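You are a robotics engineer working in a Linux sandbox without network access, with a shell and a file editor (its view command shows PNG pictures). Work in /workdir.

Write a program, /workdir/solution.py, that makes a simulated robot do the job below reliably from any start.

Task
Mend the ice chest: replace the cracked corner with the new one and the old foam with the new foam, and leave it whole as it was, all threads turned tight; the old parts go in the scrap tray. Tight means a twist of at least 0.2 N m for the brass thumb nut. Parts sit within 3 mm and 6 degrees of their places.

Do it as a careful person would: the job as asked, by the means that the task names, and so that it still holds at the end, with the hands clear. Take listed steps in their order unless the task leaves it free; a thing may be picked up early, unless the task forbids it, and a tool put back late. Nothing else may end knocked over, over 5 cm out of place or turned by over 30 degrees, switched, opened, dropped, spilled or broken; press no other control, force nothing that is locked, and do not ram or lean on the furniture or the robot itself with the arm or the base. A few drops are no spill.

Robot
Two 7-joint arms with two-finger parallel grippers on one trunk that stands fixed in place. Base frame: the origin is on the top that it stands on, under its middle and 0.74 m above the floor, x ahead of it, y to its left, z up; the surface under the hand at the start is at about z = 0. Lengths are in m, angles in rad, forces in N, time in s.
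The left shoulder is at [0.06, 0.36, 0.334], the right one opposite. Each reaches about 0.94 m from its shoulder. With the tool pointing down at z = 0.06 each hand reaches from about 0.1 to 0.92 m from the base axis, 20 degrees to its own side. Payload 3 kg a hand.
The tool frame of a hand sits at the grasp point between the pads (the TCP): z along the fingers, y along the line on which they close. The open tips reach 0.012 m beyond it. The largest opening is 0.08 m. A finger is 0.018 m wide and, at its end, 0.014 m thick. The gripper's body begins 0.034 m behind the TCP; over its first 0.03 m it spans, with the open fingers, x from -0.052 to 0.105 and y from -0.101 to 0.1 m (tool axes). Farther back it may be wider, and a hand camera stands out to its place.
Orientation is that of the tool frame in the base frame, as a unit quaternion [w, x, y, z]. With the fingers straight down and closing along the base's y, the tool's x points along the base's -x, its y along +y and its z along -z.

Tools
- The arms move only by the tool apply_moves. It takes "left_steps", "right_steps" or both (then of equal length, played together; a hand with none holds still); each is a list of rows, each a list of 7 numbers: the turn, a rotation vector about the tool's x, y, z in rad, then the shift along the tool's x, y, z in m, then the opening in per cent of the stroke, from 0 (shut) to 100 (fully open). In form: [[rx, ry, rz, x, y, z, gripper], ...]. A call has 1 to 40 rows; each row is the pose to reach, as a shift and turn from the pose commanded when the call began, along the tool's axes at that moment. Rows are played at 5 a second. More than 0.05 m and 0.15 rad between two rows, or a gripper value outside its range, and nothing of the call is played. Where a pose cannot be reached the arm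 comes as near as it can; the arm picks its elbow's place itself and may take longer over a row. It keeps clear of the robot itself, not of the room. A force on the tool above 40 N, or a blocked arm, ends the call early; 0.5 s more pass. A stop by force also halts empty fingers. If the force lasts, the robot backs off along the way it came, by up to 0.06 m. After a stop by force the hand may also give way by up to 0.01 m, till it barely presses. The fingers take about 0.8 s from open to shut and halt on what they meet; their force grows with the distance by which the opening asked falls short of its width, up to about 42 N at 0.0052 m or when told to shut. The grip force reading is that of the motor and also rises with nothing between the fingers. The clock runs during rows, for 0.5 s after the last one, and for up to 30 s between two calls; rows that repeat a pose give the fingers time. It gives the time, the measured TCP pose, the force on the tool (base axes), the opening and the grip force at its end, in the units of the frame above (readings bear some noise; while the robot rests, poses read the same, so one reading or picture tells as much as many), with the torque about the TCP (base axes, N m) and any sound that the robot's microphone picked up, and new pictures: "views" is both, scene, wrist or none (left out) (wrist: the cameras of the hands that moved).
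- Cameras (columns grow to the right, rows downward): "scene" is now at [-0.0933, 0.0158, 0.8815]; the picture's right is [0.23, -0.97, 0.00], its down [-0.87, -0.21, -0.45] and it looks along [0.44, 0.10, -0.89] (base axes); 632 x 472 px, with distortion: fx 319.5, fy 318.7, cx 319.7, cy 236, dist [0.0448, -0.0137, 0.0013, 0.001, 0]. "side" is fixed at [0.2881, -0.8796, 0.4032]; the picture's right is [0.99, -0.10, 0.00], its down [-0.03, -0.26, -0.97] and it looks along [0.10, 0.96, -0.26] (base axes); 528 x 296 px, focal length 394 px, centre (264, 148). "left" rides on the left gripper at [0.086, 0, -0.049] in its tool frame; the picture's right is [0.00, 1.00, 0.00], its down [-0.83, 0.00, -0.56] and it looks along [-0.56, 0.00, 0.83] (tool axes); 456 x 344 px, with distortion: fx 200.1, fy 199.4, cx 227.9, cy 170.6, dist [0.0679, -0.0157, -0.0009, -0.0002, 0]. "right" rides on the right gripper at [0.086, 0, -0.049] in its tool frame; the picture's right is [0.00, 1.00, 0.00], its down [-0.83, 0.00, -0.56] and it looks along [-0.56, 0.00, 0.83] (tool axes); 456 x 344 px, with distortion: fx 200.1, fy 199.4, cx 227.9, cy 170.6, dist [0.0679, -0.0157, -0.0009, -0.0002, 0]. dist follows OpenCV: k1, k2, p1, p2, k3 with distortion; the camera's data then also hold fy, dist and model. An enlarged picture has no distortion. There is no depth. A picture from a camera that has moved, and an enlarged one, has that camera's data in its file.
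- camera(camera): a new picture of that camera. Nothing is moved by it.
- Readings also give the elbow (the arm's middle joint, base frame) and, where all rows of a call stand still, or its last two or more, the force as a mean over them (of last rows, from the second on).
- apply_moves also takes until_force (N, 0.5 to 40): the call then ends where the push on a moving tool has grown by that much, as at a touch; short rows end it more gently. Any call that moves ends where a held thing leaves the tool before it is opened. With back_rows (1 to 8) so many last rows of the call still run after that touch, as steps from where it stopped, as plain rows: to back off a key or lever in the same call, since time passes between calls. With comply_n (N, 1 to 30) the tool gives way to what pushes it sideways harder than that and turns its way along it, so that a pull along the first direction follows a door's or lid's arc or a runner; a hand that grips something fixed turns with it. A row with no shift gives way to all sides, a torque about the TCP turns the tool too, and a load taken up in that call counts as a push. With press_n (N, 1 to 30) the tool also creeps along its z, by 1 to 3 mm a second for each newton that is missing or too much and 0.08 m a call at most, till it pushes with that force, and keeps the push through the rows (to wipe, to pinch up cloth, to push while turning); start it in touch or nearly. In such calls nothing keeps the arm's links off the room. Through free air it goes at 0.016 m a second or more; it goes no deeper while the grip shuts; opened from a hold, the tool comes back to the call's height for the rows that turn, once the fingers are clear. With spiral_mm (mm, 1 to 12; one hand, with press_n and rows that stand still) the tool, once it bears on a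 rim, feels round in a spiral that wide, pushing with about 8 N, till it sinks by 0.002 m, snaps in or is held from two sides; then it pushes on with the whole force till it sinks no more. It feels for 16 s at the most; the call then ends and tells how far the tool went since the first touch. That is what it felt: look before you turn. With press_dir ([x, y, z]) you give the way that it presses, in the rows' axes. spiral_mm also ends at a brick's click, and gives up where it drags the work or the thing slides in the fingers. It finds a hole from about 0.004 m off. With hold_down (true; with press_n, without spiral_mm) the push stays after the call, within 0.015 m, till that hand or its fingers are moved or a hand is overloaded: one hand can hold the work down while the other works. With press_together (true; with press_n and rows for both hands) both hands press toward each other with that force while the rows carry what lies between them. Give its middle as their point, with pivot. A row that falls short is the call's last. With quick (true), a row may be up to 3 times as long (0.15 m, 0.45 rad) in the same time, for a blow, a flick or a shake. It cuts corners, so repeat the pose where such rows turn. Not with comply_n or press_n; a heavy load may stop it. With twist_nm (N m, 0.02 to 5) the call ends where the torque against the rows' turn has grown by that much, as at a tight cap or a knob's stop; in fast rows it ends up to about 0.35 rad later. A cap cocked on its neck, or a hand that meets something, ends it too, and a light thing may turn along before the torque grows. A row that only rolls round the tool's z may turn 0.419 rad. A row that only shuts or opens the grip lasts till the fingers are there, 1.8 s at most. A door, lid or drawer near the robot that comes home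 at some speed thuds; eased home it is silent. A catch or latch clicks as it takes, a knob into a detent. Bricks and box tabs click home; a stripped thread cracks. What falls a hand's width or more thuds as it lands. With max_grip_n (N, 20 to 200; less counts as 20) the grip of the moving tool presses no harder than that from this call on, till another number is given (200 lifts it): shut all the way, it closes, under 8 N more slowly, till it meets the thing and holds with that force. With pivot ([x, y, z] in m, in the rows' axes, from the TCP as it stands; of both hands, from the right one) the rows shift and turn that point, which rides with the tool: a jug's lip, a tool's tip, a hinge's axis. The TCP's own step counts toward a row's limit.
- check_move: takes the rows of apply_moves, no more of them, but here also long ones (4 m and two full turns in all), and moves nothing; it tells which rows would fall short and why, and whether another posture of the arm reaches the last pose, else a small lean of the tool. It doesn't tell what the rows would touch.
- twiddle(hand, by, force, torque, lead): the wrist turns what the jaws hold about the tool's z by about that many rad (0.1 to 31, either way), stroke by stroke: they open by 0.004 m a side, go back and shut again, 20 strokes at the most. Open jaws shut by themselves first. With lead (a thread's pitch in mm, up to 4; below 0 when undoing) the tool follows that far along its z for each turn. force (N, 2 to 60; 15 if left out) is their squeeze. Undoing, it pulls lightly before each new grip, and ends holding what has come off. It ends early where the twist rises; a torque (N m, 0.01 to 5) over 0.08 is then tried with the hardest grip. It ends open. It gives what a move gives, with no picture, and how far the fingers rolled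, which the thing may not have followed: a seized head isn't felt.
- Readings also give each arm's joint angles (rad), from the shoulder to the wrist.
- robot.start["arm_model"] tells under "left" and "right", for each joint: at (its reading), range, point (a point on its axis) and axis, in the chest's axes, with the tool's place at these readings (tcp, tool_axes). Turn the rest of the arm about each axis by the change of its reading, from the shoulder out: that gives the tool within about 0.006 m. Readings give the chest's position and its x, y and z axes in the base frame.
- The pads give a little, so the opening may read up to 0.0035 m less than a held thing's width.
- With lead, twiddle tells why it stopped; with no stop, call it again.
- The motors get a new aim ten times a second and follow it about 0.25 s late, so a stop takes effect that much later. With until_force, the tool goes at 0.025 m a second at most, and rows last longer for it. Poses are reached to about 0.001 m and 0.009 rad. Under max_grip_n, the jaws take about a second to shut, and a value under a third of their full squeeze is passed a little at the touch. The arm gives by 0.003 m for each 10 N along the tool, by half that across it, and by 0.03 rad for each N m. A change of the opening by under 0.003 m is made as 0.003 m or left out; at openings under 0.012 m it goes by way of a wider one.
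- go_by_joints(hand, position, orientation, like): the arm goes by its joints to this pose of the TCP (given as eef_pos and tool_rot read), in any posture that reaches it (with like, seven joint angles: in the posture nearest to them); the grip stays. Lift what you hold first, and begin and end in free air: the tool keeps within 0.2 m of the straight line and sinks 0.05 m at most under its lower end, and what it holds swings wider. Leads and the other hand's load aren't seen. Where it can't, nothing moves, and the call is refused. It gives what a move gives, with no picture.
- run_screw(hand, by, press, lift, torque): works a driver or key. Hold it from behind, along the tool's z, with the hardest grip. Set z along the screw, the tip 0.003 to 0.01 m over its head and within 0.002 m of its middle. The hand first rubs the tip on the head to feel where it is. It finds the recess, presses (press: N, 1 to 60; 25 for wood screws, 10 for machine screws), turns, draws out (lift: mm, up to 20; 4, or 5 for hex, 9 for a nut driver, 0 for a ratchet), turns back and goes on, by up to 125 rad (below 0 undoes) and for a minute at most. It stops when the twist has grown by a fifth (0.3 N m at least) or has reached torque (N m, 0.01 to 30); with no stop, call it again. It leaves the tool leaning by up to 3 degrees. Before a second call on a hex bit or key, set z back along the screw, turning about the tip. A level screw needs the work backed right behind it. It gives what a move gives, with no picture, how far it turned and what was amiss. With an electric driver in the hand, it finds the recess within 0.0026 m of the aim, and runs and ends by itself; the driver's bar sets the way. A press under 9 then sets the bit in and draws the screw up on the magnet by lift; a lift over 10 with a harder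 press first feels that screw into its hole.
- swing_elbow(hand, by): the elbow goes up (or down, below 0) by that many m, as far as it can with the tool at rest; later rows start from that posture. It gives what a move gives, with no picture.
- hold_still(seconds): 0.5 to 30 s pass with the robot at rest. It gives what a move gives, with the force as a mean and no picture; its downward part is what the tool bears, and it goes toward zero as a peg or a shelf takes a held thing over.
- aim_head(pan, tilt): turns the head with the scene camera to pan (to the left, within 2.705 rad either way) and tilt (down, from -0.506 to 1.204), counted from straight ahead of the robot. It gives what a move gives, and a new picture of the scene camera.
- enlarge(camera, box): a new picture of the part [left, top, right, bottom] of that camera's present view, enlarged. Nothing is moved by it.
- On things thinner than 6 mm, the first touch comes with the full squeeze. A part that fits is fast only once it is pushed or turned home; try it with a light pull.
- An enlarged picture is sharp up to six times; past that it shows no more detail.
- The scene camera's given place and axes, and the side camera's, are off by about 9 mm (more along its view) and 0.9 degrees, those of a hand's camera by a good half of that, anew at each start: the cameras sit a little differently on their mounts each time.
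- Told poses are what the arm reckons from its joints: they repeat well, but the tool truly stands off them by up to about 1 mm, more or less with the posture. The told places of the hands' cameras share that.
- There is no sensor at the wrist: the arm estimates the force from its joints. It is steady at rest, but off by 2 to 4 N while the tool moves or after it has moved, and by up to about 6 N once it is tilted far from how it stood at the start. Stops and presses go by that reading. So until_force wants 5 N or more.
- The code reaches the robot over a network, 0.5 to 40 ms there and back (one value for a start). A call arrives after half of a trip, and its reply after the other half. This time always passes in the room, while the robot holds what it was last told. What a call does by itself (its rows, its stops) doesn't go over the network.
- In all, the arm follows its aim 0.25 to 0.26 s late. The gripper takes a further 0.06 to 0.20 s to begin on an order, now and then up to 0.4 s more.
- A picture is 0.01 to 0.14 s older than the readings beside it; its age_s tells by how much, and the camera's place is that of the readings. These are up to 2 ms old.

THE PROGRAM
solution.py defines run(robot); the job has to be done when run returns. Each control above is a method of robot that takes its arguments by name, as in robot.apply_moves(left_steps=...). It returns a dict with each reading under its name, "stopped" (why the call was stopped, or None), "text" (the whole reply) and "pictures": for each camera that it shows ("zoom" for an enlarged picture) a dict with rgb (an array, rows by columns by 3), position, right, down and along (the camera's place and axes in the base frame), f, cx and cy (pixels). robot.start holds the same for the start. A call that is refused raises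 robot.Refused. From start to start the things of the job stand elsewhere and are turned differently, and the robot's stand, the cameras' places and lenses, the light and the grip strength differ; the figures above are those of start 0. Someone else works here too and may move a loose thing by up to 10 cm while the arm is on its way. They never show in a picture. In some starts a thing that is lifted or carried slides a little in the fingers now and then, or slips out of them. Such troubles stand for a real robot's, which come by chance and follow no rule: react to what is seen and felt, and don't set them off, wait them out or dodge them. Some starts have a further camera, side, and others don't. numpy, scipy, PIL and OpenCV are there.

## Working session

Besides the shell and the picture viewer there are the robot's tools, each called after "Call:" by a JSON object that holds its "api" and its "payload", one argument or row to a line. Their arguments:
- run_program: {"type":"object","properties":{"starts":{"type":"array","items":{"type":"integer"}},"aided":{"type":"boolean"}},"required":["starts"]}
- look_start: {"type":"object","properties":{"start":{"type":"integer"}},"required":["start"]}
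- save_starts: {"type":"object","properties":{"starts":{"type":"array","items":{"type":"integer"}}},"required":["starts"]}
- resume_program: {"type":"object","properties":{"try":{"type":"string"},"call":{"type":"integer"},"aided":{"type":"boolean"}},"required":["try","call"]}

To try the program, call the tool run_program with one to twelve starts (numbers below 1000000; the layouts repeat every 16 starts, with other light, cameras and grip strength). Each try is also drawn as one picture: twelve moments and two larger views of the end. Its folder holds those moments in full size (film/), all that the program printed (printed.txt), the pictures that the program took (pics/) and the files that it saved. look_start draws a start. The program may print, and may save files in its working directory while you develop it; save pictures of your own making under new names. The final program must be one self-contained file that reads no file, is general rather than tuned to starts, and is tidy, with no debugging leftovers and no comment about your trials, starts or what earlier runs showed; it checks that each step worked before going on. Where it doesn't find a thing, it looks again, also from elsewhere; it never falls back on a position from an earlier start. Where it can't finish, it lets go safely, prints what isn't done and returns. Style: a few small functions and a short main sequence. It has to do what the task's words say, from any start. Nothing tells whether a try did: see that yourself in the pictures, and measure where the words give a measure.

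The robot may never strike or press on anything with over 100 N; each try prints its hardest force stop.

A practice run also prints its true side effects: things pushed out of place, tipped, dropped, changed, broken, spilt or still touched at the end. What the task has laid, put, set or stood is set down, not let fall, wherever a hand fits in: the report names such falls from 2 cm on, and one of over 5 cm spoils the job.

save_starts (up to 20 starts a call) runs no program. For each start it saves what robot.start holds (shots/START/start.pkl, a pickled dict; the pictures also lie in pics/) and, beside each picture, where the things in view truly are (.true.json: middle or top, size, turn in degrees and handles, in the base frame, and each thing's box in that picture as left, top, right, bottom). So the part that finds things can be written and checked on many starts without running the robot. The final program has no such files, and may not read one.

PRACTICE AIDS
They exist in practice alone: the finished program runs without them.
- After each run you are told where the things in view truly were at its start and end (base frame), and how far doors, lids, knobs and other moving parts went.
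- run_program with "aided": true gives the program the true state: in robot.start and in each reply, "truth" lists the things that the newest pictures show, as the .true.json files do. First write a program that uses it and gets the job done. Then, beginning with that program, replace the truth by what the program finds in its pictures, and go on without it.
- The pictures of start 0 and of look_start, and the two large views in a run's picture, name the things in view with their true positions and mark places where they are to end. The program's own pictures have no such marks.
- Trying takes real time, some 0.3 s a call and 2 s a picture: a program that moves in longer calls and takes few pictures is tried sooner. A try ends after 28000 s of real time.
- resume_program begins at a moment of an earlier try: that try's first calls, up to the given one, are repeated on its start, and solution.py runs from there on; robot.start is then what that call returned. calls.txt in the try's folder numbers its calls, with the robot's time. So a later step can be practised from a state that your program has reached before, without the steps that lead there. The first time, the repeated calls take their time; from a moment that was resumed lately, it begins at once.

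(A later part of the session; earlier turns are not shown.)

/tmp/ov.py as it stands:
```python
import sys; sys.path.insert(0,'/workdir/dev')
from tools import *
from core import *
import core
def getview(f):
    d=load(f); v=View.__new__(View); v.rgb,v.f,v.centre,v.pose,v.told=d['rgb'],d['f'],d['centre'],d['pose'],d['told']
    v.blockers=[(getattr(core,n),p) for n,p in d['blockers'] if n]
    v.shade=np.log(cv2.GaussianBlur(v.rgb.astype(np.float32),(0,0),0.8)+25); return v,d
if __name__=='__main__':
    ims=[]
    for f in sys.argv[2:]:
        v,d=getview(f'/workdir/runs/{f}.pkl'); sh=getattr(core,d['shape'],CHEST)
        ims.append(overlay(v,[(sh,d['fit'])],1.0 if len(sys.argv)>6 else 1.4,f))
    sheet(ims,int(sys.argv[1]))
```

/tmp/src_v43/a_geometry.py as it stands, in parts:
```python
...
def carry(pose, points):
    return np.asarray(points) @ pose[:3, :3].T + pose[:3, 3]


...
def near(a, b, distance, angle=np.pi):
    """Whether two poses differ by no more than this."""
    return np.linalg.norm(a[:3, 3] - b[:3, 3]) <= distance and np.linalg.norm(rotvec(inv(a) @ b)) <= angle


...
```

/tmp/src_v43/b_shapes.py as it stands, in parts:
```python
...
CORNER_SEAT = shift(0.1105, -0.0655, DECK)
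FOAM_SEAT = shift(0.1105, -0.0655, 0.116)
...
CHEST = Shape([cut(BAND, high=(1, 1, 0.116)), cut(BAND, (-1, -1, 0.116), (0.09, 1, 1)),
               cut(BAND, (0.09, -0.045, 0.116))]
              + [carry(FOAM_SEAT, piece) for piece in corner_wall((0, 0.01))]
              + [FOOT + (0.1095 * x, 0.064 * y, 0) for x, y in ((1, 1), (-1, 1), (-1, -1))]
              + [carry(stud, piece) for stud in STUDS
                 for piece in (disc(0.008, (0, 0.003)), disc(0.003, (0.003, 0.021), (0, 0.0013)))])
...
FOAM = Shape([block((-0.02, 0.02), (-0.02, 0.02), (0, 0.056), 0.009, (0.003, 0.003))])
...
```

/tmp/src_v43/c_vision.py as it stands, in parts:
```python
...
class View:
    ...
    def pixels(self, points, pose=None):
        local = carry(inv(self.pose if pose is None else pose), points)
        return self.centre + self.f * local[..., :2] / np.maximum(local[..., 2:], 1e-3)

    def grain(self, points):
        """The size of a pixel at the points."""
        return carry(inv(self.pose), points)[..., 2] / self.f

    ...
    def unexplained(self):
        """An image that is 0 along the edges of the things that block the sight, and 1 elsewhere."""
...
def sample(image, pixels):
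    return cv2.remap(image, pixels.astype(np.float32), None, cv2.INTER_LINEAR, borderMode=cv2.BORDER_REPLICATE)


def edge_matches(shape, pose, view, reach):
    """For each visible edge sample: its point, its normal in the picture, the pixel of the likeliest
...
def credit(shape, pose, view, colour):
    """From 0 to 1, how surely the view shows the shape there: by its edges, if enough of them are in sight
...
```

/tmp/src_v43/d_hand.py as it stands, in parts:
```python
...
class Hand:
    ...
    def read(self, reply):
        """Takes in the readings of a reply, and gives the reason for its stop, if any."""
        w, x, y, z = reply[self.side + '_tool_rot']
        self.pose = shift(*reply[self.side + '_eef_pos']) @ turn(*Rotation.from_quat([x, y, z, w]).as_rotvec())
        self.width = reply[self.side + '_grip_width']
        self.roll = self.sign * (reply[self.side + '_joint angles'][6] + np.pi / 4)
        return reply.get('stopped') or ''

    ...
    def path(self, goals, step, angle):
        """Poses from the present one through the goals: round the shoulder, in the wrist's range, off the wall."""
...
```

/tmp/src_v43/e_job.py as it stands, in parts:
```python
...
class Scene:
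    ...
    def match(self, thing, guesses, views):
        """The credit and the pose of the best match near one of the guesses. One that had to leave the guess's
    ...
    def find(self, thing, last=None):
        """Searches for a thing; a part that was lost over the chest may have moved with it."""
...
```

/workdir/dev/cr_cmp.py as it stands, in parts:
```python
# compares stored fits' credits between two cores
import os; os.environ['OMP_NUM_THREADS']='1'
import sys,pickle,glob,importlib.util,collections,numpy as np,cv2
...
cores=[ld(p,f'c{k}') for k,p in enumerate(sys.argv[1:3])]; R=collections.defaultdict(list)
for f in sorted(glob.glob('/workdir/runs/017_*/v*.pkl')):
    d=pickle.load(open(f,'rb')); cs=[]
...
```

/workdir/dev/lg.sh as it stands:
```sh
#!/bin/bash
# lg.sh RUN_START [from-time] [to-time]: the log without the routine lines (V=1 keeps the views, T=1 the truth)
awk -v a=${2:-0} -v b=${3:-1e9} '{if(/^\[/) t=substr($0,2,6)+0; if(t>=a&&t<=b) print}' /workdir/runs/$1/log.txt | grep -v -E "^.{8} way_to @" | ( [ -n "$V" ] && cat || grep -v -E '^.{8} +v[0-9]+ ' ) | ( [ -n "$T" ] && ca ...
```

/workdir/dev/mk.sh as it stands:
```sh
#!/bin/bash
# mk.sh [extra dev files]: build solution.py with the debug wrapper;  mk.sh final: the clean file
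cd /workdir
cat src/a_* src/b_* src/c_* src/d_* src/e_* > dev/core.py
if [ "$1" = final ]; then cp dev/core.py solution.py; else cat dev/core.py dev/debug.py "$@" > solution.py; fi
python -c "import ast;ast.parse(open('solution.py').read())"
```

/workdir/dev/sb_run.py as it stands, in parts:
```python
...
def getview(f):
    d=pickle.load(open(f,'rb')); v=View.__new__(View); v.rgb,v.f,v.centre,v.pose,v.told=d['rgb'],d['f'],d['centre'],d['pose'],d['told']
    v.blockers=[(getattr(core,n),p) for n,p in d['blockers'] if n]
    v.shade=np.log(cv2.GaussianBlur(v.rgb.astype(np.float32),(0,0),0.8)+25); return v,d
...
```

```bash
cd /workdir; grep -v "check \|   v[0-9]\|spot -> False\|way_to @\|low_way" runs/019_start348/log.txt | sed -n '/==== old foam/,$p' | grep -v "truth \(ice\|clamp\|brass\|new\|corner\|chest\|scrap\)" | cut -c1-190 | head -90
```

```text
[1177.0] move ==== old foam from (171.2,142.7,116.0) y-125.6 l0.0 | chest: (110.5,-65.5,116.0) y0.0 l0.0
[1177.0] plan -> right src (171.2,142.7,167.5) y144.4 l0.0 roll 0.4 dst (446.7,-188.7,55.5) y84.0 l0.0 seat (-45.0,0.0,4.0) y90.0 l0.0 
[1218.1]    truth old foam 0.171 0.143 0.144 -125.0 0
[1218.1] take -> True width 0.0203 at (170.1,143.8,168.5) y144.1 l0.3 
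[1220.8]    truth old foam 0.335 0.109 0.173 -17.0 85
[1222.5]    truth old foam 0.595 0.133 0.02 50.0 90
[1223.7] DROP old foam step 4 row 8/31 at (285.3,74.8,250.7) y127.3 l0.2 width 0.0
[1223.7] find !!!! old foam [0.2993 0.0626 0.2511]
[1319.1] spot -> True old foam right (560.5,147.5,30.9) y-38.7 l87.8 cpu41
[1369.7] examine -> True old foam (574.2,151.6,20.0) y49.7 l89.3 cpu22
[1369.7] take_stock 
[1403.3] take_stock -> done 
[1403.3] put -> None (574.2,151.6,20.0) y49.7 l89.3 cpu152
[1403.3] plan -> none 
[1403.3] plan -> none 
[1403.3] plan -> none 
[1403.3] plan -> none 
[1403.3] plan -> none 
[1403.3] plan -> none 
[1403.3] plan -> none 
[1403.3] plan -> none 
[1403.3] plan -> none 
[1403.3] plan -> none 
[1403.3] plan -> none 
[1403.3] plan -> none 
[1421.7] plan -> right RELAY src (300.8,320.7,173.0) y144.2 l0.0 roll 0.5 dst (300.8,230.7,173.0) y144.2 l0.0 seat (288.8,104.5,0.0) y-125.8 l0.0 
[1439.5] slide_chest -> asked [ -0. -90.   0.] went [ -4.0692 -90.3398  -0.    ] 
[1439.5] find !!!! old foam [0.5956 0.1335 0.0203]
[1476.4] spot -> True old foam right (574.4,156.4,5.3) y49.4 l81.5 cpu42
[1525.9] examine -> True old foam (575.3,151.6,20.0) y49.1 l89.8 cpu22
[1525.9] plan -> none 
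[1525.9] plan -> none 
[1525.9] plan -> none 
[1525.9] plan -> none 
[1525.9] plan -> none 
[1525.9] plan -> none 
[1525.9] plan -> none 
[1525.9] plan -> none 
[1525.9] plan -> none 
[1525.9] plan -> none 
[1525.9] plan -> none 
[1574.7] plan -> left loose RELAY src (592.2,149.5,42.2) y-75.0 l34.4 roll -0.1 dst (509.9,408.7,42.1) y-20.0 l34.1 seat (498.4,396.1,20.0) y104.3 l90.0 
[1593.1] calibrate -> left True [ 3.5924  4.6891 -5.0913] [0.108  0.3881 0.6827] chest (286.9,102.9,0.0) y-126.3 l0.0 
[1607.9]    truth old foam 0.606 0.105 0.021 52.0 90
[1609.6]    truth old foam 0.607 0.106 0.021 52.0 90
[1611.0] find !!!! old foam [0.5965 0.1309 0.0201]
[1753.8] take -> False width 0.0737 at (-430.2,533.2,450.1) y115.4 l0.1 cpu121
[1764.0] plan -> right src (160.8,49.4,167.5) y143.7 l0.0 roll 0.4 dst (448.5,-191.2,55.5) y84.3 l0.0 seat (-45.0,0.0,4.0) y90.0 l0.0 
[1767.3] find !!!! old foam [0.1607 0.0502 0.144 ]
[1810.5] spot -> True old foam right (130.9,82.2,184.4) y136.5 l91.1 cpu47
[1862.8] examine -> False old foam None cpu27
[1890.5] spot -> True old foam right (354.6,110.6,175.0) y-170.5 l92.3 cpu49
[1944.6] examine -> False old foam None cpu26
[2004.4] find !!!! old foam [0.1615 0.0517 0.1466]
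[2004.4] spot -> True old foam right (153.7,72.8,183.9) y163.8 l93.0 cpu42
[2054.8] examine -> False old foam None cpu25
[2082.0] spot -> True old foam right (384.2,228.3,188.9) y-0.1 l96.7 cpu42
[2132.1] examine -> False old foam None cpu25
[2216.5] take -> False width 0.0527 at (-430.1,-534.2,449.6) y-115.4 l0.3 cpu370
[2226.6] plan -> right src (159.3,48.6,171.2) y55.5 l7.3 roll -1.1 dst (448.5,-191.2,55.5) y84.3 l0.0 seat (-45.0,0.0,4.0) y180.0 l0.0 
[2229.3] find !!!! old foam [0.1606 0.0508 0.1479]
[2263.1] spot -> True old foam right (363.1,81.5,180.0) y40.9 l94.6 cpu45
[2314.4] examine -> False old foam None cpu26
[2342.8] spot -> True old foam right (143.8,59.2,190.4) y-124.5 l96.7 cpu46
[2395.1] examine -> False old foam None cpu26
[2456.9] find !!!! old foam [0.1618 0.0514 0.1448]
[2503.1] spot -> True old foam right (387.5,232.2,187.3) y98.3 l99.0 cpu44
[2553.8] examine -> False old foam None cpu25
[2645.9] take -> False width 0.0524 at (-430.0,-533.9,450.0) y-115.2 l0.2 cpu334
[2658.1] plan -> right src (160.9,49.2,167.5) y-126.3 l0.0 roll 2.0 dst (448.5,-191.2,55.5) y84.3 l0.0 seat (-45.0,0.0,4.0) y0.0 l0.0 
[2664.4] find !!!! old foam [0.1614 0.0494 0.144 ]
[2760.9] spot -> True old foam right (395.3,238.2,180.3) y-154.9 l95.0 cpu43
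[2811.8] examine -> False old foam None cpu24
[2848.8] spot -> True old foam head (290.5,-478.5,31.0) y56.7 l96.6 cpu40
[2908.8] examine -> False old foam None cpu26
[3005.9] find !!!! old foam [0.1591 0.0503 0.144 ]
[3151.5] take -> False width 0.0527 at (-430.0,-533.8,449.7) y-115.4 l0.2 cpu403
[3163.7] plan -> right src (158.9,45.9,168.9) y-124.5 l23.1 roll 2.0 dst (448.8,-187.9,57.7) y84.3 l15.0 seat (-45.0,0.0,4.0) y0.0 l0.0 
[3170.8] find !!!! old foam [0.1624 0.0521 0.1439]
[3214.1] spot -> True old foam right (337.6,-296.9,24.2) y88.7 l94.6 cpu45
[3266.1] examine -> False old foam None cpu27
[3296.6] spot -> True old foam right (391.5,234.1,184.5) y6.4 l96.4 cpu45
[3347.6] examine -> False old foam None cpu28
[3414.0] find !!!! old foam [0.1618 0.0517 0.1456]
[3508.0] spot -> True old foam right (269.7,244.1,173.9) y83.5 l75.1 cpu46
[3559.5] examine -> False old foam None cpu19
[3593.1] take -> False width 0.0529 at (-429.2,-535.1,449.9) y-115.2 l0.2 cpu344
[3604.7] plan -> right src (164.2,54.0,170.7) y55.9 l22.4 roll -1.1 dst (449.1,-184.8,57.5) y84.3 l30.0 seat (-45.0,0.0,4.0) y180.0 l0.0 
[3607.9] reach_round failed: no room (163.7,55.1,116.8) y-124.4 l7.7 -> (164.1,57.5,114.8) y-125.3 l8.8
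[3607.9] take -> False width 0.0529 at (171.5,62.9,239.0) y56.0 l22.2 
```

```bash
cd /workdir; L=runs/019_start348/log.txt; python - <<'EOF'
import re
L=open('/workdir/runs/019_start348/log.txt').read().split('\n'); best={}
for l in L:
    m=re.match(r'\[\s*([\d.]+)\]\s+v(\d+) FOAM cr ([\d.]+) sh (\S+) len (\S+) tint (\S+) (.*)',l)
    if m: best[int(m[2])]=(float(m[1]),float(m[3]),m[4],m[5],m[6],m[7])
for k,b in best.items():
    if 1223<b[0]<2220 and b[1]>0.6: print(k,*b)
EOF
```

```text
171 1223.7 0.62 0.62 0.123 0.31 (204.9,79.8,167.7) y156.3 l96.6
174 1223.7 0.99 0.99 0.105 0.60 (122.0,-17.5,0.2) y-167.5 l0.5
184 1269.6 0.63 0.63 0.113 0.32 (186.8,25.8,175.4) y63.4 l99.6
188 1269.6 0.64 0.73 0.091 0.57 (375.4,532.7,18.2) y8.1 l90.9
189 1269.6 0.99 0.99 0.105 0.61 (121.7,-17.8,-0.7) y102.6 l0.6
196 1319.1 0.81 0.81 0.129 0.49 (560.5,147.5,30.9) y-38.7 l87.8
197 1319.1 0.64 0.68 0.099 0.47 (426.5,319.2,176.4) y-89.8 l90.3
204 1369.7 0.93 0.93 0.184 0.76 (574.6,151.4,19.5) y49.7 l91.2
205 1369.7 0.71 0.71 0.125 0.80 (581.9,151.9,1.1) y-130.1 l41.5
208 1403.3 0.99 0.99 0.165 0.69 (115.9,-22.2,10.6) y102.4 l0.2
220 1476.4 0.73 0.73 0.128 0.85 (599.4,138.5,-8.1) y-132.7 l11.7
221 1476.4 0.77 0.77 0.152 0.64 (574.4,156.8,2.7) y48.9 l78.6
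232 1525.9 0.72 0.72 0.129 0.83 (603.5,125.7,28.5) y-57.9 l134.9
233 1525.9 0.93 0.93 0.182 0.75 (575.3,151.8,19.3) y49.2 l92.2
234 1600.0 0.92 0.92 0.182 0.64 (575.1,149.6,20.2) y49.9 l89.3
237 1611.0 0.9 0.90 0.175 0.50 (629.2,86.0,21.6) y145.9 l90.3
239 1611.0 0.93 0.93 0.181 0.49 (629.2,85.8,21.7) y146.2 l90.6
240 1611.0 0.91 0.91 0.178 0.57 (629.3,85.9,21.6) y146.0 l90.4
245 1611.0 0.63 0.63 0.120 0.30 (622.8,172.0,27.8) y-111.4 l97.6
251 1648.2 0.85 0.85 0.163 0.52 (628.9,87.3,21.1) y147.1 l90.1
252 1648.2 0.89 0.89 0.172 0.59 (628.9,87.3,21.0) y146.9 l89.9
253 1648.2 0.84 0.84 0.162 0.53 (628.8,87.1,20.7) y146.5 l89.8
255 1648.2 0.64 0.65 0.102 0.42 (367.3,-259.9,31.0) y124.3 l88.9
259 1648.2 0.65 0.65 0.126 0.48 (414.4,70.5,20.9) y65.0 l66.5
263 1698.5 0.89 0.89 0.177 0.45 (629.3,86.7,19.7) y146.5 l89.4
264 1698.5 0.66 0.66 0.132 0.23 (704.3,83.5,15.5) y85.0 l88.0
268 1698.5 0.61 0.61 0.105 0.23 (543.3,-75.3,40.3) y136.0 l99.8
275 1753.8 0.67 0.67 0.112 0.58 (160.8,49.4,116.0) y-126.3 l0.0
280 1767.3 0.65 0.65 0.123 0.46 (170.7,57.3,205.3) y-145.8 l133.3
290 1810.5 0.68 0.68 0.123 0.56 (132.0,89.9,183.0) y-120.7 l89.2
293 1810.5 0.72 0.72 0.139 0.51 (130.9,82.2,184.4) y136.5 l91.1
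301 1862.8 0.68 0.68 0.136 0.49 (110.2,89.3,174.9) y127.2 l89.4
302 1862.8 0.66 0.66 0.132 0.19 (107.2,23.8,170.4) y-98.8 l68.7
303 1890.5 0.69 0.69 0.126 0.38 (157.5,51.4,116.5) y-125.7 l0.9
304 1890.5 0.71 0.71 0.139 0.20 (147.0,69.1,183.0) y42.8 l107.7
307 1890.5 0.73 0.73 0.145 0.19 (147.9,69.1,185.1) y-145.5 l112.7
311 1890.5 0.79 0.79 0.106 0.26 (362.1,111.5,169.8) y-170.5 l92.3
316 1944.6 0.64 0.66 0.102 0.31 (377.5,85.8,168.7) y-165.2 l91.7
318 1982.0 0.75 0.76 0.103 0.68 (163.4,55.3,118.9) y-124.4 l8.3
322 2004.4 0.67 0.67 0.134 0.35 (153.7,72.8,183.9) y163.8 l93.0
328 2004.4 0.96 0.96 0.105 0.37 (123.1,-18.2,2.5) y-77.8 l0.3
336 2082.0 0.71 0.71 0.124 0.48 (384.2,227.5,189.0) y-3.1 l95.5
350 2159.9 0.63 0.64 0.103 0.47 (323.2,-293.0,11.2) y-13.1 l92.9
356 2216.5 0.74 0.74 0.104 0.68 (162.5,54.3,120.1) y-124.5 l7.3
```

```bash
cd /workdir; python /tmp/ov.py 4 019_start348/v{204,205,234,237,239,275,303,318}
```

```text
(no output)
```

View /tmp/a.png

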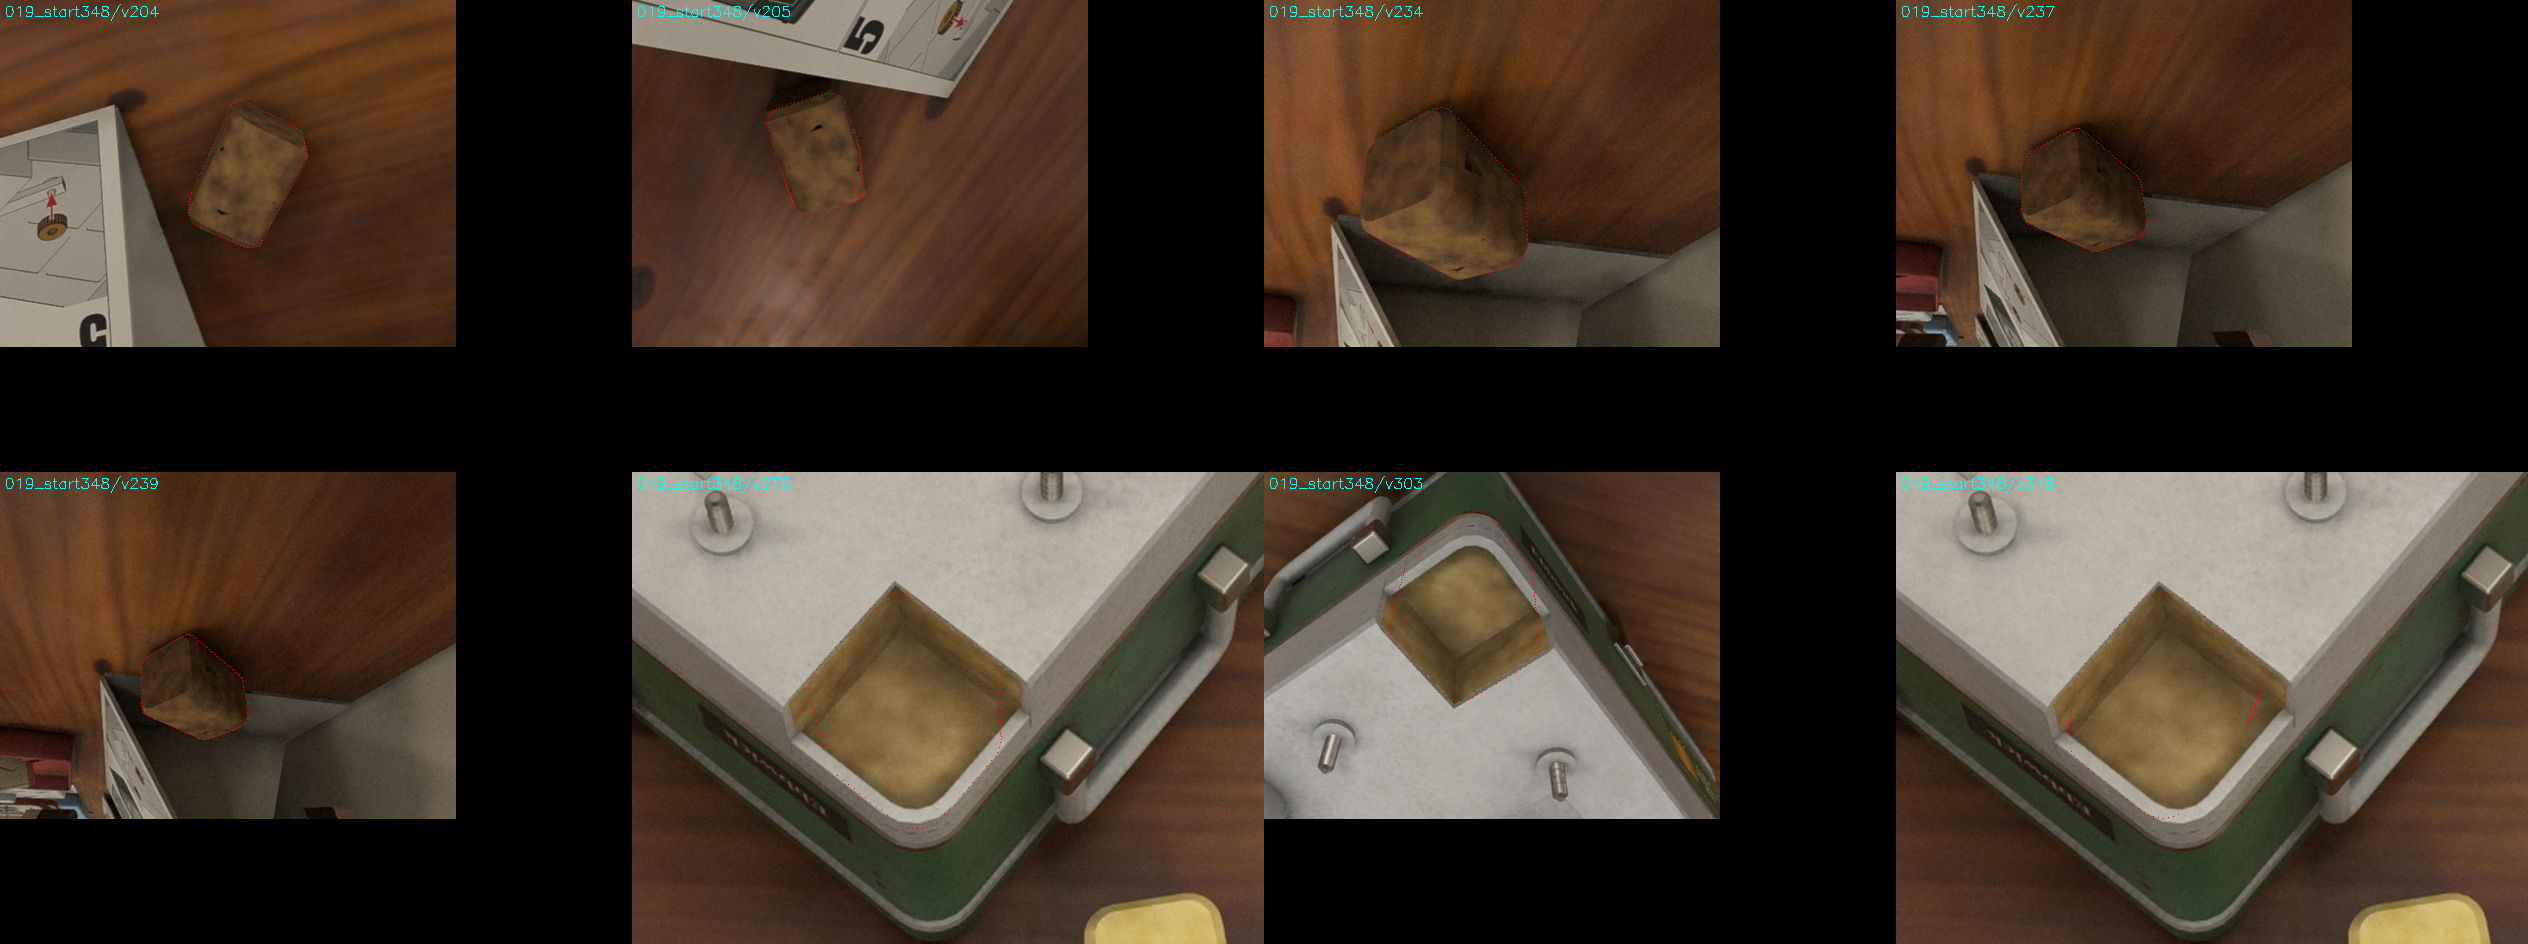

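```bash
cd /workdir; python - <<'EOF'
import re,glob,numpy as np
# last view before a find() returns without examine = perch confirmation
for run in sorted(glob.glob('/workdir/runs/01[89]_*')):
    L=[l for l in open(run+'/log.txt').read().split('\n') if 'check ' not in l and 'truth' not in l]; out=[]; inf=None; last=None
    for l in L:
        m=re.match(r'\[\s*([\d.]+)\]\s+v(\d+) (\w+) cr ([\d.]+)',l)
        if 'find !!!!' in l: inf=l.split('!!!! ')[1].split(' [')[0]; last=None
        elif m and inf:
            if not last or last[0]!=m[2]: last=[m[2],m[3],float(m[4])]
            last[2]=max(last[2],float(m[4]))
        elif inf and ('examine' in l or 'spot ->' in l): last=None
        elif inf and ('put ->' in l or 'take ->' in l or 'way_to' in l or 'take_stock' in l or 'reach_round' in l):
            if last and last[1]!='WHOLE': out.append(f'{inf[-8:]} v{last[0]} {last[2]}')
            inf=None
    print(run[-12:],' | '.join(out))
EOF
cd runs; python ../dev/eps.py 019_start35* 019_start349 2>&1 | cut -c1-150 | head -120
```

```text
018_start324 humb nut v157 0.92
018_start325 humb nut v25 0.85 | lamp bar v48 0.74
018_start326 d corner v58 0.89
018_start327 lamp bar v142 0.94
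018_start328 old foam v140 0.74 | rap tray v169 0.88 | humb nut v249 0.88 | humb nut v256 0.91
018_start329 humb nut v37 0.9
018_start330 humb nut v26 0.87
018_start331 
018_start332 
018_start333 ce chest v118 0.93
018_start334 humb nut v32 0.86 | new foam v67 0.94
018_start335 
019_start348 old foam v275 0.67 | old foam v356 0.74 | old foam v437 0.67 | old foam v533 0.79 | old foam v607 0.75 | old foam v615 0.82 | old foam v654 0.75
019_start349 humb nut v31 0.89
019_start350 new foam v125 0.94 | new foam v138 0.94
019_start351 rap tray v113 0.87 | rap tray v145 0.87 | rap tray v187 0.88
019_start352 humb nut v22 0.89 | humb nut v26 0.95
019_start353 d corner v75 0.92
019_start354 lamp bar v51 0.91
019_start355 
019_start356 humb nut v190 0.92
019_start357 humb nut v197 0.96
019_start358 lamp bar v73 0.94
019_start359 ce chest v169 0.86
== 019_start350

85 thumb nut: R
  269 DROP mb nut 3/35 put(276,163,152 l0) R put(290,164,152 l0) OK
508 clamp bar: R
  520 DROP mp bar 6/13 ? put(311,154,160 l4) - R~ ? m x R put(332,200,154 l2) OK
800 ked corner: R
  815 DROP corner 5/23 put(335,-65,27 l90) - R~
  977 DROP corner 8/18 put(436,-184,30 l22) R put(438,-174,30 l23) OK
1092 old foam: R
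  1112 DROP d foam 6/28 put(186,-25,22 l92) - - - - - - - - - - R~r n x - - - - - - - - - - R~r put(527,240,21 l88) - - - - Lr n x - - - - Lr put(541,
  1352 DROP d foam 2/33 put(605,90,22 l91) - - R~ put(458,-225,24 l90) OK
1591 clamp bar: R
  1606 DROP mp bar 2/12 put(322,178,153 l0) - - R~r
  1663 DROP mp bar 17/21 put(534,154,0 l0) - - R~r put(529,133,1 l0) R n x - Rr SLIDE [-38.0022 -40.6558   0.    ]  - - R~r put(526,159,1 l0) R put(23
1874 thumb nut: R put(246,126,165 l1)
1893 thumb nut: - - - - - - R~r
  1916 DROP mb nut 11/24 put(112,42,2 l1) L n x - - - - - Rr SLIDE [53.5138 22.9575 -0.    ]  ? L put(299,146,164 l1) Rr SLIDE [-49.5487 -20.9307   0.
2129 thumb nut: - - - - - - R~r put(249,-103,14 l89) - - R~r m x - - R~r m x - - R~r m x - - R~r m x - - R~r m x - - R~r m x - - R~r m x - - R~r m x -
== 019_start351

110 thumb nut: R SLIP put(117,80,152 l0) R put(130,92,153 l0) OK
635 ked corner: R
  648 DROP corner 4/28 ? ? put(325,-65,33 l90) - R~
  947 DROP corner 3/30 put(457,-320,30 l90) - R~ put(452,-315,29 l90) OK
1119 old foam: R
  1138 DROP d foam 5/31 put(131,-64,20 l90) - - - - - - - - - - - - Rr SLIDE [112.2987  45.6711   0.    ]  ? - R~ put(430,-249,25 l90) Rr SLIDE [-113.
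1397 new foam: - - - L~r m x - - - L~r
  1480 DROP w foam 14/36 put(269,43,20 l90) - Rr put(455,145,0 l0) R put(93,-12,116 l0) OK
1722 clamp bar: R
  1734 DROP mp bar 5/12 ? put(139,77,162 l13) R
  1884 DROP mp bar 3/10 put(131,52,153 l4) - - R~r put(436,241,2 l0) R put(127,23,158 l0) R put(127,22,157 l0) OK
== 019_start352

84 thumb nut: R
  290 DROP mb nut 1/31 put(345,182,170 l0) R
  508 DROP mb nut 1/12 put(346,182,170 l0) R put(380,218,152 l0) OK
565 thumb nut: R
  771 DROP mb nut 13/30 put(420,163,152 l0) R
  795 DROP mb nut 1/9 put(420,167,153 l0) R put(440,213,152 l0) OK
828 clamp bar: R
  840 DROP mp bar 2/13 put(399,173,160 l90) - - - - - R~r put(186,62,0 l0) - R~ put(414,265,152 l0) OK
1046 ked corner: R
  1061 DROP corner 9/18 put(466,54,26 l179) - R~
  1186 DROP corner 5/19 put(469,52,26 l179) - R~ put(434,-57,30 l180) OK
1308 old foam: R
  1323 DROP d foam 3/23 ? put(377,101,152 l0) R put(453,-160,4 l0) OK
1562 thumb nut: R
  1574 DROP mb nut 1/8 put(379,218,152 l0) R
  1600 DROP mb nut 1/8 put(377,215,152 l0) R put(346,181,170 l0) OK
== 019_start353

330 thumb nut: R
  525 DROP mb nut 12/25 put(264,89,152 l0) R
  550 DROP mb nut 3/10 put(260,108,152 l0) R put(249,134,152 l0) OK
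582 clamp bar: R
  597 DROP mp bar 11/13 put(200,164,153 l3) R put(198,163,153 l0) OK
668 ked corner: R
  683 DROP corner 1/21 put(220,-4,152 l0) R put(434,-188,30 l23) OK
723 old foam: R
  739 DROP d foam 5/25 put(284,-38,0 l0) - R~
  809 DROP d foam 4/23 put(302,-54,1 l3) L put(439,-276,4 l0) OK
922 new foam: R
  965 DROP w foam 5/23 put(383,143,2 l1) R put(220,-4,116 l0) OK
1156 thumb nut: R
  1169 DROP mb nut 2/8 put(194,81,152 l0) R put(190,55,170 l0) OK
1202 thumb nut: R
  1214 DROP mb nut 4/10 put(260,52,159 l34) - - R~r put(470,174,0 l0) L
  1312 DROP mb nut 13/24 put(382,88,0 l0) - - - - - Rr SLIDE [-84.9248 -36.7354   0.    ]  ? L put(190,0,171 l0) Rr b Rr SLIDE [79.7108 35.6619 -0.   
== 019_start354

344 thumb nut: R
  533 DROP mb nut 5/30 put(396,75,159 l32) R n x - R~ put(334,136,152 l0) OK
571 clamp bar: R
  584 DROP mp bar 1/13 put(363,50,155 l0) R SLIP put(290,125,160 l90) - - - - - R~r
  688 DROP mp bar 3/36 ? put(302,138,160 l90) - - - - - R~r put(472,263,8 l80) - - - - - R~r put(525,229,8 l79) - - - - - L~r x - - - - - L~r ? m x - 
2180 new foam: R m x R put(377,0,116 l0) OK
2224 new corner: R m x R put(377,0,152 l0) OK
== 019_start355

142 thumb nut: R
  335 DROP mb nut 5/33 put(284,130,152 l0) R put(288,142,152 l0) OK
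366 thumb nut: R SLIP
  556 DROP mb nut 13/33 put(352,61,164 l92) - - - - - - L~r put(539,214,0 l1) R
  716 DROP mb nut 1/20 put(536,218,3 l1) R put(347,152,152 l0) OK
773 clamp bar: R
  786 DROP mp bar 5/13 put(311,123,162 l10) R
  885 DROP mp bar 2/10 put(315,155,152 l1) R put(302,192,152 l0) OK
986 ked corner: R
  1001 DROP corner 6/21 put(382,-27,26 l22) R
  1052 DROP corner 4/24 put(369,-25,26 l179) - - - R~ x - - - - - - - - - - - - - - - - Rr SLIDE [ -2.132 126.313   0.   ]  ? - R~ put(448,-207,30 l17
1444 old foam: R
  1461 DROP d foam 16/26 put(482,-286,26 l93) - - R~ n x - R~ put(447,-282,24 l90) OK
1550 new foam: R m x R L! L! L! L! put(192,-134,0 l1) R
  1621 DROP w foam 1/19 put(193,-133,2 l0) R
  1693 DROP w foam 2/19 put(196,-128,2 l0) R put(286,27,116 l3) OK
1782 new corner: R
  1798 DROP corner 1/21 put(330,-190,41 l1) R
  1897 DROP corner 3/21 ? ? put(170,-144,27 l90) - Rr ? put(463,-79,26 l22) R put(286,25,153 l0) OK
2298 clamp bar: R SLIP put(304,190,154 l12) - - - - R~r put(534,224,6 l5) R put(309,71,155 l0) OK
== 019_start356

124 thumb nut: R
  307 DROP mb nut 4/35 put(245,228,152 l0) R put(251,236,152 l0) OK
558 clamp bar: R
  570 DROP mp bar 2/13 ? put(261,184,156 l11) R put(288,278,156 l2) OK
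805 new corner: R
  818 DROP corner 3/18 e? e? e? put(243,3,24 l22) R
  1137 DROP corner 1/23 put(211,16,24 l22) R put(199,132,153 l0) OK
1257 thumb nut: R
  1269 DROP mb nut 3/10 put(235,216,152 l0) R put(215,197,165 l1)
1299 thumb nut: - - - - - - R~r put(176,-43,12 l90) - - R~r put(181,-52,0 l2) R put(213,196,171 l0) OK
1477 thumb nut: R
  1490 DROP mb nut 7/10 put(267,128,170 l0) R put(267,126,170 l0) OK
== 019_start357

136 thumb nut: R
  340 DROP mb nut 17/36 put(317,165,152 l0) R put(338,176,152 l0) OK
390 thumb nut: R
  568 DROP mb nut 4/35 put(340,88,165 l89) - - - - - - R~r
```

```bash
cd /workdir; dev/lg.sh 019_start350 2129 2400 | grep -v "check \|plan -> none\|way_to\|low_way" | cut -c1-200 | head -24; grep "truth brass" runs/019_start350/log.txt | awk -F'[][]' '$2>2150' | head -8; echo ------; dev/lg.sh 019_start355 1550 1620 | grep -v "check \|plan -> none\|way_to\|low_way" | cut -c1-220 | head -30
```

```text
[2141.8] take -> True width 0.0238 at (247.3,134.4,177.7) y89.6 l44.9 
[2149.1] grip_seen -> width 0.0238 slid [ 1.2 0.6 -1.4] turn [-0.1 -1.8 -0. ] 
[2153.2] lower -> True off [ 0.9196 0.5455 -0.9251] 
[2155.8] find !!!! thumb nut [ 0.2402 -0.1039 0.0292]
[2155.8] spot -> True thumb nut right (248.7,-103.3,12.2) y174.0 l89.2 cpu15
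[2183.0] examine -> True thumb nut (248.8,-102.9,13.8) y173.3 l88.8 cpu27
[2183.0] put -> None (248.8,-102.9,13.8) y173.3 l88.8 cpu43
[2183.0] plan -> right loose RELAY src (237.3,-100.0,21.0) y170.1 l29.1 roll 1.2 dst (207.3,-85.6,21.9) y149.6 l15.0 seat (210.4,-87.4,8.5) y149.6 l45.0 
[2215.8] reach_round failed: moved (248.8,-102.9,13.8) y173.3 l88.8 -> (248.0,-102.2,11.8) y160.6 l81.8
[2215.8] take -> False width 0.0368 at (224.3,-94.1,87.5) y170.2 l29.0 
[2215.8] plan -> right loose RELAY src (237.5,-99.2,20.3) y170.9 l22.8 roll 1.2 dst (184.4,-77.9,21.7) y115.9 l19.1 seat (183.7,-82.0,8.5) y106.7 l45.0 
[2217.6] find !!!! thumb nut [ 0.2422 -0.101 0.0126]
[2217.6] spot -> True thumb nut right (249.5,-103.5,12.8) y-87.9 l89.5 cpu14
[2243.8] examine -> True thumb nut (249.2,-102.7,14.7) y-94.4 l89.0 cpu25
[2243.8] reach_round failed: moved (248.0,-102.2,11.8) y160.6 l81.8 -> (249.2,-102.7,14.7) y-94.4 l89.0
[2243.8] take -> False width 0.0368 at (273.9,-57.4,309.9) y-122.9 l0.2 cpu40
[2243.8] plan -> right loose RELAY src (237.7,-99.6,21.8) y170.6 l29.7 roll 1.2 dst (189.6,-79.5,21.9) y116.1 l15.0 seat (191.2,-82.7,8.5) y-153.9 l45.0 
[2275.1] reach_round failed: moved (249.2,-102.7,14.7) y-94.4 l89.0 -> (248.2,-102.2,11.8) y-89.2 l81.9
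[2275.1] take -> False width 0.0368 at (225.6,-93.3,87.6) y170.9 l29.5 
[2275.1] plan -> right loose RELAY src (237.5,-100.2,20.4) y167.2 l22.0 roll 1.2 dst (239.7,-97.4,21.7) y31.9 l19.1 seat (238.1,-101.2,8.5) y131.2 l45.0 
[2279.1] find !!!! thumb nut [ 0.2424 -0.101 0.0127]
[2279.1] spot -> True thumb nut right (247.0,-102.8,11.7) y-84.6 l76.7 cpu14
[2305.3] examine -> True thumb nut (249.2,-102.7,13.2) y-93.4 l90.1 cpu26
[2305.3] reach_round failed: moved (248.2,-102.2,11.8) y-89.2 l81.9 -> (249.2,-102.7,13.2) y-93.4 l90.1
[2151.7]    truth brass thumb nut 0.238 -0.103 0.035 -140.0 107
[2153.2]    truth brass thumb nut 0.239 -0.104 0.029 -141.0 107
[2154.5]    truth brass thumb nut 0.243 -0.102 0.013 -101.0 90
[2487.3]    truth brass thumb nut 0.243 -0.102 0.012 -101.0 90
[2490.8]    truth brass thumb nut 0.231 -0.091 0.036 -45.0 42
[2492.2]    truth brass thumb nut 0.232 -0.091 0.036 -45.0 42
[2493.7]    truth brass thumb nut 0.232 -0.091 0.016 -45.0 42
[2495.2]    truth brass thumb nut 0.232 -0.091 0.012 -45.0 42
------
[1550.3] put -> None (447.4,-281.5,24.4) y-42.3 l89.8 
[1550.3] slide_chest -> asked [-0. -0. -0.] went [0. 0. 0.] 
[1550.3] STEP OK scrap the old foam
[1550.3] move ==== new foam from (198.4,-131.7,-13.7) y-38.3 l0.9
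[1550.3] plan -> right src (199.7,-129.2,40.1) y51.6 l14.3 roll -0.9 dst (286.1,26.5,169.7) y107.5 l15.0 seat (110.5,-65.5,116.0) y90.0 l0.0 
[1554.8] reach_round failed: moved (198.4,-131.7,-13.7) y-38.3 l0.9 -> (192.5,-134.5,0.2) y-38.1 l0.7
[1554.8] take -> False width 0.0533 at (204.1,-121.8,109.0) y51.4 l14.7 
[1554.8] plan -> right src (194.3,-132.4,54.0) y52.0 l14.4 roll -0.9 dst (286.1,26.5,169.7) y107.5 l15.0 seat (110.5,-65.5,116.0) y90.0 l0.0 
[1562.1] take -> True width 0.0202 at (194.7,-132.4,54.7) y51.9 l14.3 
[1566.3] grip_seen -> width 0.0197 slid [1.5 0.7 3.9] turn [-0.1 -5.3 -0.3] 
[1573.6] lower -> False off [-0.7605 0.9724 2.9592] 
[1575.6] grip_seen -> width 0.0197 slid [-0.2 0.4 0.1] turn [-0.2 0.3 -0.3] 
[1582.6] lower -> False off [0.1979 0.44 2.7502] 
[1584.5] grip_seen -> width 0.0197 slid [0.1 0.1 0. ] turn [-0.1 0.3 -0.2] 
[1591.5] lower -> False off [0.5196 0.307 2.5934] 
[1593.5] grip_seen -> width 0.0197 slid [ 0. 0. -0.] turn [ 0. -0.1 -0.3] 
[1600.7] #595 apply_moves STOP row 6: FORCE [0.2832, 0.0334, 0.1754] [1.4, -2.7, 0.9] elbow [0.1179, -0.263, 0.6412] [0.778, 0.101, 0.351, 2.36, -0.326, 0.969, -0.487]
[1600.7] lower -> False off [0.6085 0.1234 2.7391] 
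[1606.7] #597 apply_moves STOP row 7: FORCE [0.1943, -0.1317, 0.0588] [-0.5, 0.0, 0.5] elbow [0.109, -0.284, 0.6482] [0.642, 0.026, 0.386, 2.962, 0.049, 0.405, 0.077]
[1609.5] put -> None (192.5,-133.6,0.3) y-38.0 l0.6 
[1609.5] plan -> right src (194.4,-131.5,54.0) y52.1 l14.4 roll -0.9 dst (287.6,26.9,169.7) y16.8 l15.0 seat (110.5,-65.5,116.0) y0.0 l0.0 
[1616.9] take -> True width 0.0202 at (194.5,-131.3,54.6) y52.1 l14.4 
```

```bash
cd /workdir/runs; python ../dev/eps.py 019_start354 019_start358 019_start359 2>&1 | cut -c1-420; grep -h "limit" 019_start35[479]/log.txt | cut -c1-60,200-330
```

```text
== 019_start354

344 thumb nut: R
  533 DROP mb nut 5/30 put(396,75,159 l32) R n x - R~ put(334,136,152 l0) OK
571 clamp bar: R
  584 DROP mp bar 1/13 put(363,50,155 l0) R SLIP put(290,125,160 l90) - - - - - R~r
  688 DROP mp bar 3/36 ? put(302,138,160 l90) - - - - - R~r put(472,263,8 l80) - - - - - R~r put(525,229,8 l79) - - - - - L~r x - - - - - L~r ? m x - - - - - L~r ? e? e? ? b x - - - - - L~r e? m x - - - - - L~r e? e? put(514,251,8 l90) - - - - - L~r SLIP put(518,237,8 l90) - - - - - R~r put(527,235,8 l90) - - - - - L~r put(446,283,0 l0) R put(276,134,152 l0) OK
2180 new foam: R m x R put(377,0,116 l0) OK
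2224 new corner: R m x R put(377,0,152 l0) OK
== 019_start358

143 thumb nut: R
  353 DROP mb nut 7/33 put(304,146,152 l0) R put(305,152,152 l0) OK
381 thumb nut: R
  584 DROP mb nut 4/32 put(393,141,152 l0) R SLIP
  608 DROP mb nut 9/12 put(394,144,152 l0) R put(347,191,152 l0) OK
641 clamp bar: R
  655 DROP mp bar 2/27 put(354,105,155 l0) R
  668 DROP mp bar 12/25 ? put(324,146,152 l0) - R~ put(291,207,153 l0) OK
890 new foam: R
  906 DROP w foam 3/20 put(221,-140,0 l0) R x R
  984 DROP w foam 4/18 put(323,-82,20 l90) - - - - - - R~r put(188,-35,21 l90) - Lr put(200,-50,1 l0) R put(352,49,117 l0) OK
1175 new corner: R
  1262 DROP corner 2/22 ? put(86,-151,34 l90) R L! L! L! L! put(87,-151,33 l90) R
  1473 DROP corner 5/26 put(163,-203,24 l90) - - - - - - R~r put(186,-60,26 l90) - Rr put(165,-12,24 l22) R put(352,49,152 l0) OK
1714 clamp bar: R SLIP
  1727 DROP mp bar 13/26 put(295,203,153 l2) R
  1758 DROP mp bar 16/26 put(346,119,158 l6) R put(353,100,155 l0) OK
1852 thumb nut: R put(309,100,165 l0)
1870 thumb nut: - - - - - - R~r put(213,-45,14 l98) - - R~r m x - - R~r put(238,-68,0 l0) R put(308,101,170 l0) OK
1967 thumb nut: R
  1978 DROP mb nut 2/10 put(359,167,152 l0) R put(397,98,165 l0)
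2012 thumb nut: - - - - - - R~r put(162,-49,14 l93) - - R~r put(165,-55,0 l0) R put(397,99,170 l0) OK
== 019_start359

574 new foam: R m x R
  607 DROP w foam 3/21 put(350,-25,20 l90) - - - - - Rr put(545,171,20 l90) - - - - - Lr
  726 DROP w foam 1/33 put(595,158,20 l90) - - - - - - - R~r put(527,154,20 l90) - - - - - Rr put(527,140,22 l93) - - - - L~r SLIP put(469,431,20 l90) - Lr put(506,459,0 l0) L put(248,109,115 l1) OK
1000 new corner: R
  1041 DROP corner 3/46 put(76,44,25 l180) - - - - - - R~r put(198,-75,25 l180) - - - - - - R~r put(201,-43,24 l90) - - L~r put(206,-55,24 l22) R
  1494 DROP corner 3/35 put(313,-76,31 l166) - - - - - - R~r put(230,-65,24 l90) - - - R~r put(191,-78,24 l22) R put(298,135,152 l0) OK
1788 clamp bar: R m x R put(338,167,155 l0) OK
1874 thumb nut: R
  1886 DROP mb nut 4/8 put(335,222,152 l0) R put(309,200,164 l1)
1919 thumb nut: - - - - - - R~r
  1940 DROP mb nut 3/55 put(309,171,165 l89) - - - - R~r n x - - - - R~r put(223,0,12 l90) - - R~r put(183,-24,0 l0) R SLIP put(152,5,0 l0) R put(309,199,172 l1) OK
2159 thumb nut: R m x R put(367,132,170 l0) OK
[ 993.0]    #331 apply_moves STOP stopped in row 1 (left han9, 0.2383, 0.0282] [0.7, -0.2, 0.5] [] elbow [0.2669, 0.2641, 0.5681] [0.52, 0.522, -0.241, 2.278, -0.108, 0.412, -2.478]
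[1421.6]    #495 apply_moves STOP stopped in row 5 (right ha213, 0.0649, 0.1866] [0.2, 0.1, 2.5] [] elbow [0.0171, -0.208, 0.6198] [-0.763, -0.387, 1.789, 2.361, 0.56, 0.773, -1.042]
[1004.3]    #419 go_by_joints STOP stopped (left hand): the 15, 0.2156] [0.6, -1.8, 2.3] [] elbow [0.0371, 0.155, 0.5871] [2.07, 0.56, -1.237, 2.293, -0.164, 1.576, -1.705]
[1005.7]    #420 go_by_joints STOP stopped (left hand): the 74, 0.2061] [-0.6, -1.1, 0.5] [] elbow [0.071, 0.1929, 0.6151] [1.981, 0.391, -1.197, 2.325, -0.19, 1.513, -1.587]
```

```bash
cd /workdir; dev/mk.sh; cat > dev/fresh.py <<'EOF'
import os; os.environ['OMP_NUM_THREADS']='1'
import sys,collections,time,multiprocessing; sys.path.insert(0,'/tmp'); from ov import *
def one(f):
    v,d=getview(f)
    if d['shape']=='WHOLE': return None
    shape,pose=getattr(core,d['shape']),d['fit']; c=credit(shape,pose,v,d['colour'])
    if c<0.62: return None
    tol=max(0.0008,1.5*v.grain(pose[:3,3])); points,normals,found,clarity,lengths=edge_matches(shape,pose,v,2*tol); placed=carry(pose,points)
    borne=lengths*clarity*np.exp(-(np.linalg.norm(v.pixels(placed)-found,axis=1)*v.grain(placed)/tol)**2)
    t=time.process_time(); m=sample(v.unexplained(),found[None])[0]
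    chest=[p for s,p in v.blockers if s is CHEST]; seated=bool(chest) and d['shape'] in('FOAM','CORNER') and near(pose,chest[0]@(FOAM_SEAT if d['shape']=='FOAM' else CORNER_SEAT),0.012)
    return (f.split('/')[-2][:3]+('x' if '019_start348' in f else ''),d['shape'],seated),round(float((borne*m).sum()/lengths.sum()),2),round(float(c),2),f[-21:-4],time.process_time()-t
fs=sorted(glob.glob('/workdir/runs/017_*/v*.pkl'))+sorted(glob.glob('/workdir/runs/019_start348/v*.pkl'))[265:]+['/workdir/runs/'+x+'.pkl' for x in ('018_start328/v140','018_start334/v067','019_start350/v125','019_start350/v138','018_start326/v058','019_start353/v075')]
R=collections.defaultdict(list)
with multiprocessing.Pool(2) as p:
    for r in p.map(one,fs):
        if r: R[r[0]].append(r[1:])
for k,L in sorted(R.items()):
    L.sort(); print(k,len(L),np.quantile([l[0] for l in L],[0,.05,.25,.5,.75,.95,1]).round(2),'cpu',np.mean([l[3] for l in L]).round(2),[l[:3] for l in L[:2]])
EOF
python dev/fresh.py
```

```text
('017', 'BAR', False) 78 [0.32 0.43 0.51 0.73 0.9  0.93 0.95] cpu 0.04 [(0.32, 0.91, '017_start303/v037'), (0.32, 0.91, '017_start305/v083')]
('017', 'CORNER', np.False_) 117 [0.   0.64 0.72 0.83 0.89 0.94 0.96] cpu 0.05 [(0.0, 0.75, '017_start307/v025'), (0.39, 0.73, '017_start306/v058')]
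('017', 'CORNER', np.True_) 24 [0.56 0.61 0.65 0.68 0.72 0.9  0.9 ] cpu 0.07 [(0.56, 0.82, '017_start308/v066'), (0.61, 0.82, '017_start301/v065')]
('017', 'FOAM', np.False_) 64 [0.64 0.66 0.7  0.91 0.97 0.99 0.99] cpu 0.04 [(0.64, 0.92, '017_start306/v047'), (0.65, 0.91, '017_start306/v051')]
('017', 'FOAM', np.True_) 24 [0.26 0.27 0.37 0.42 0.48 0.58 0.6 ] cpu 0.07 [(0.26, 0.94, '017_start301/v054'), (0.27, 0.86, '017_start307/v060')]
('017', 'NUT', False) 332 [0.24 0.32 0.42 0.5  0.59 0.96 0.97] cpu 0.06 [(0.24, 0.83, '017_start303/v109'), (0.26, 0.83, '017_start303/v111')]
('017', 'STAND', False) 17 [0.62 0.64 0.7  0.73 0.78 0.82 0.82] cpu 0.05 [(0.62, 0.62, '017_start308/v011'), (0.65, 0.65, '017_start306/v006')]
('017', 'TRAY', False) 44 [0.45 0.55 0.68 0.72 0.78 0.85 0.87] cpu 0.05 [(0.45, 0.63, '017_start303/v044'), (0.54, 0.75, '017_start303/v048')]
('018', 'CORNER', np.False_) 1 [0.94 0.94 0.94 0.94 0.94 0.94 0.94] cpu 0.06 [(0.94, 0.94, '018_start334/v067')]
('018', 'CORNER', np.True_) 1 [0.41 0.41 0.41 0.41 0.41 0.41 0.41] cpu 0.07 [(0.41, 0.9, '018_start326/v058')]
('018', 'FOAM', np.True_) 1 [0.35 0.35 0.35 0.35 0.35 0.35 0.35] cpu 0.07 [(0.35, 0.74, '018_start328/v140')]
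('019', 'CORNER', np.False_) 2 [0.94 0.94 0.94 0.94 0.94 0.94 0.94] cpu 0.06 [(0.94, 0.94, '019_start350/v125'), (0.94, 0.94, '019_start350/v138')]
('019', 'CORNER', np.True_) 1 [0.66 0.66 0.66 0.66 0.66 0.66 0.66] cpu 0.07 [(0.66, 0.92, '019_start353/v075')]
('019x', 'FOAM', np.False_) 92 [0.22 0.39 0.61 0.66 0.72 0.81 0.91] cpu 0.07 [(0.22, 0.63, '019_start348/v381'), (0.24, 0.71, '019_start348/v304')]
('019x', 'FOAM', np.True_) 18 [0.   0.01 0.02 0.14 0.23 0.23 0.24] cpu 0.07 [(0.0, 0.72, '019_start348/v618'), (0.01, 0.74, '019_start348/v617')]
```

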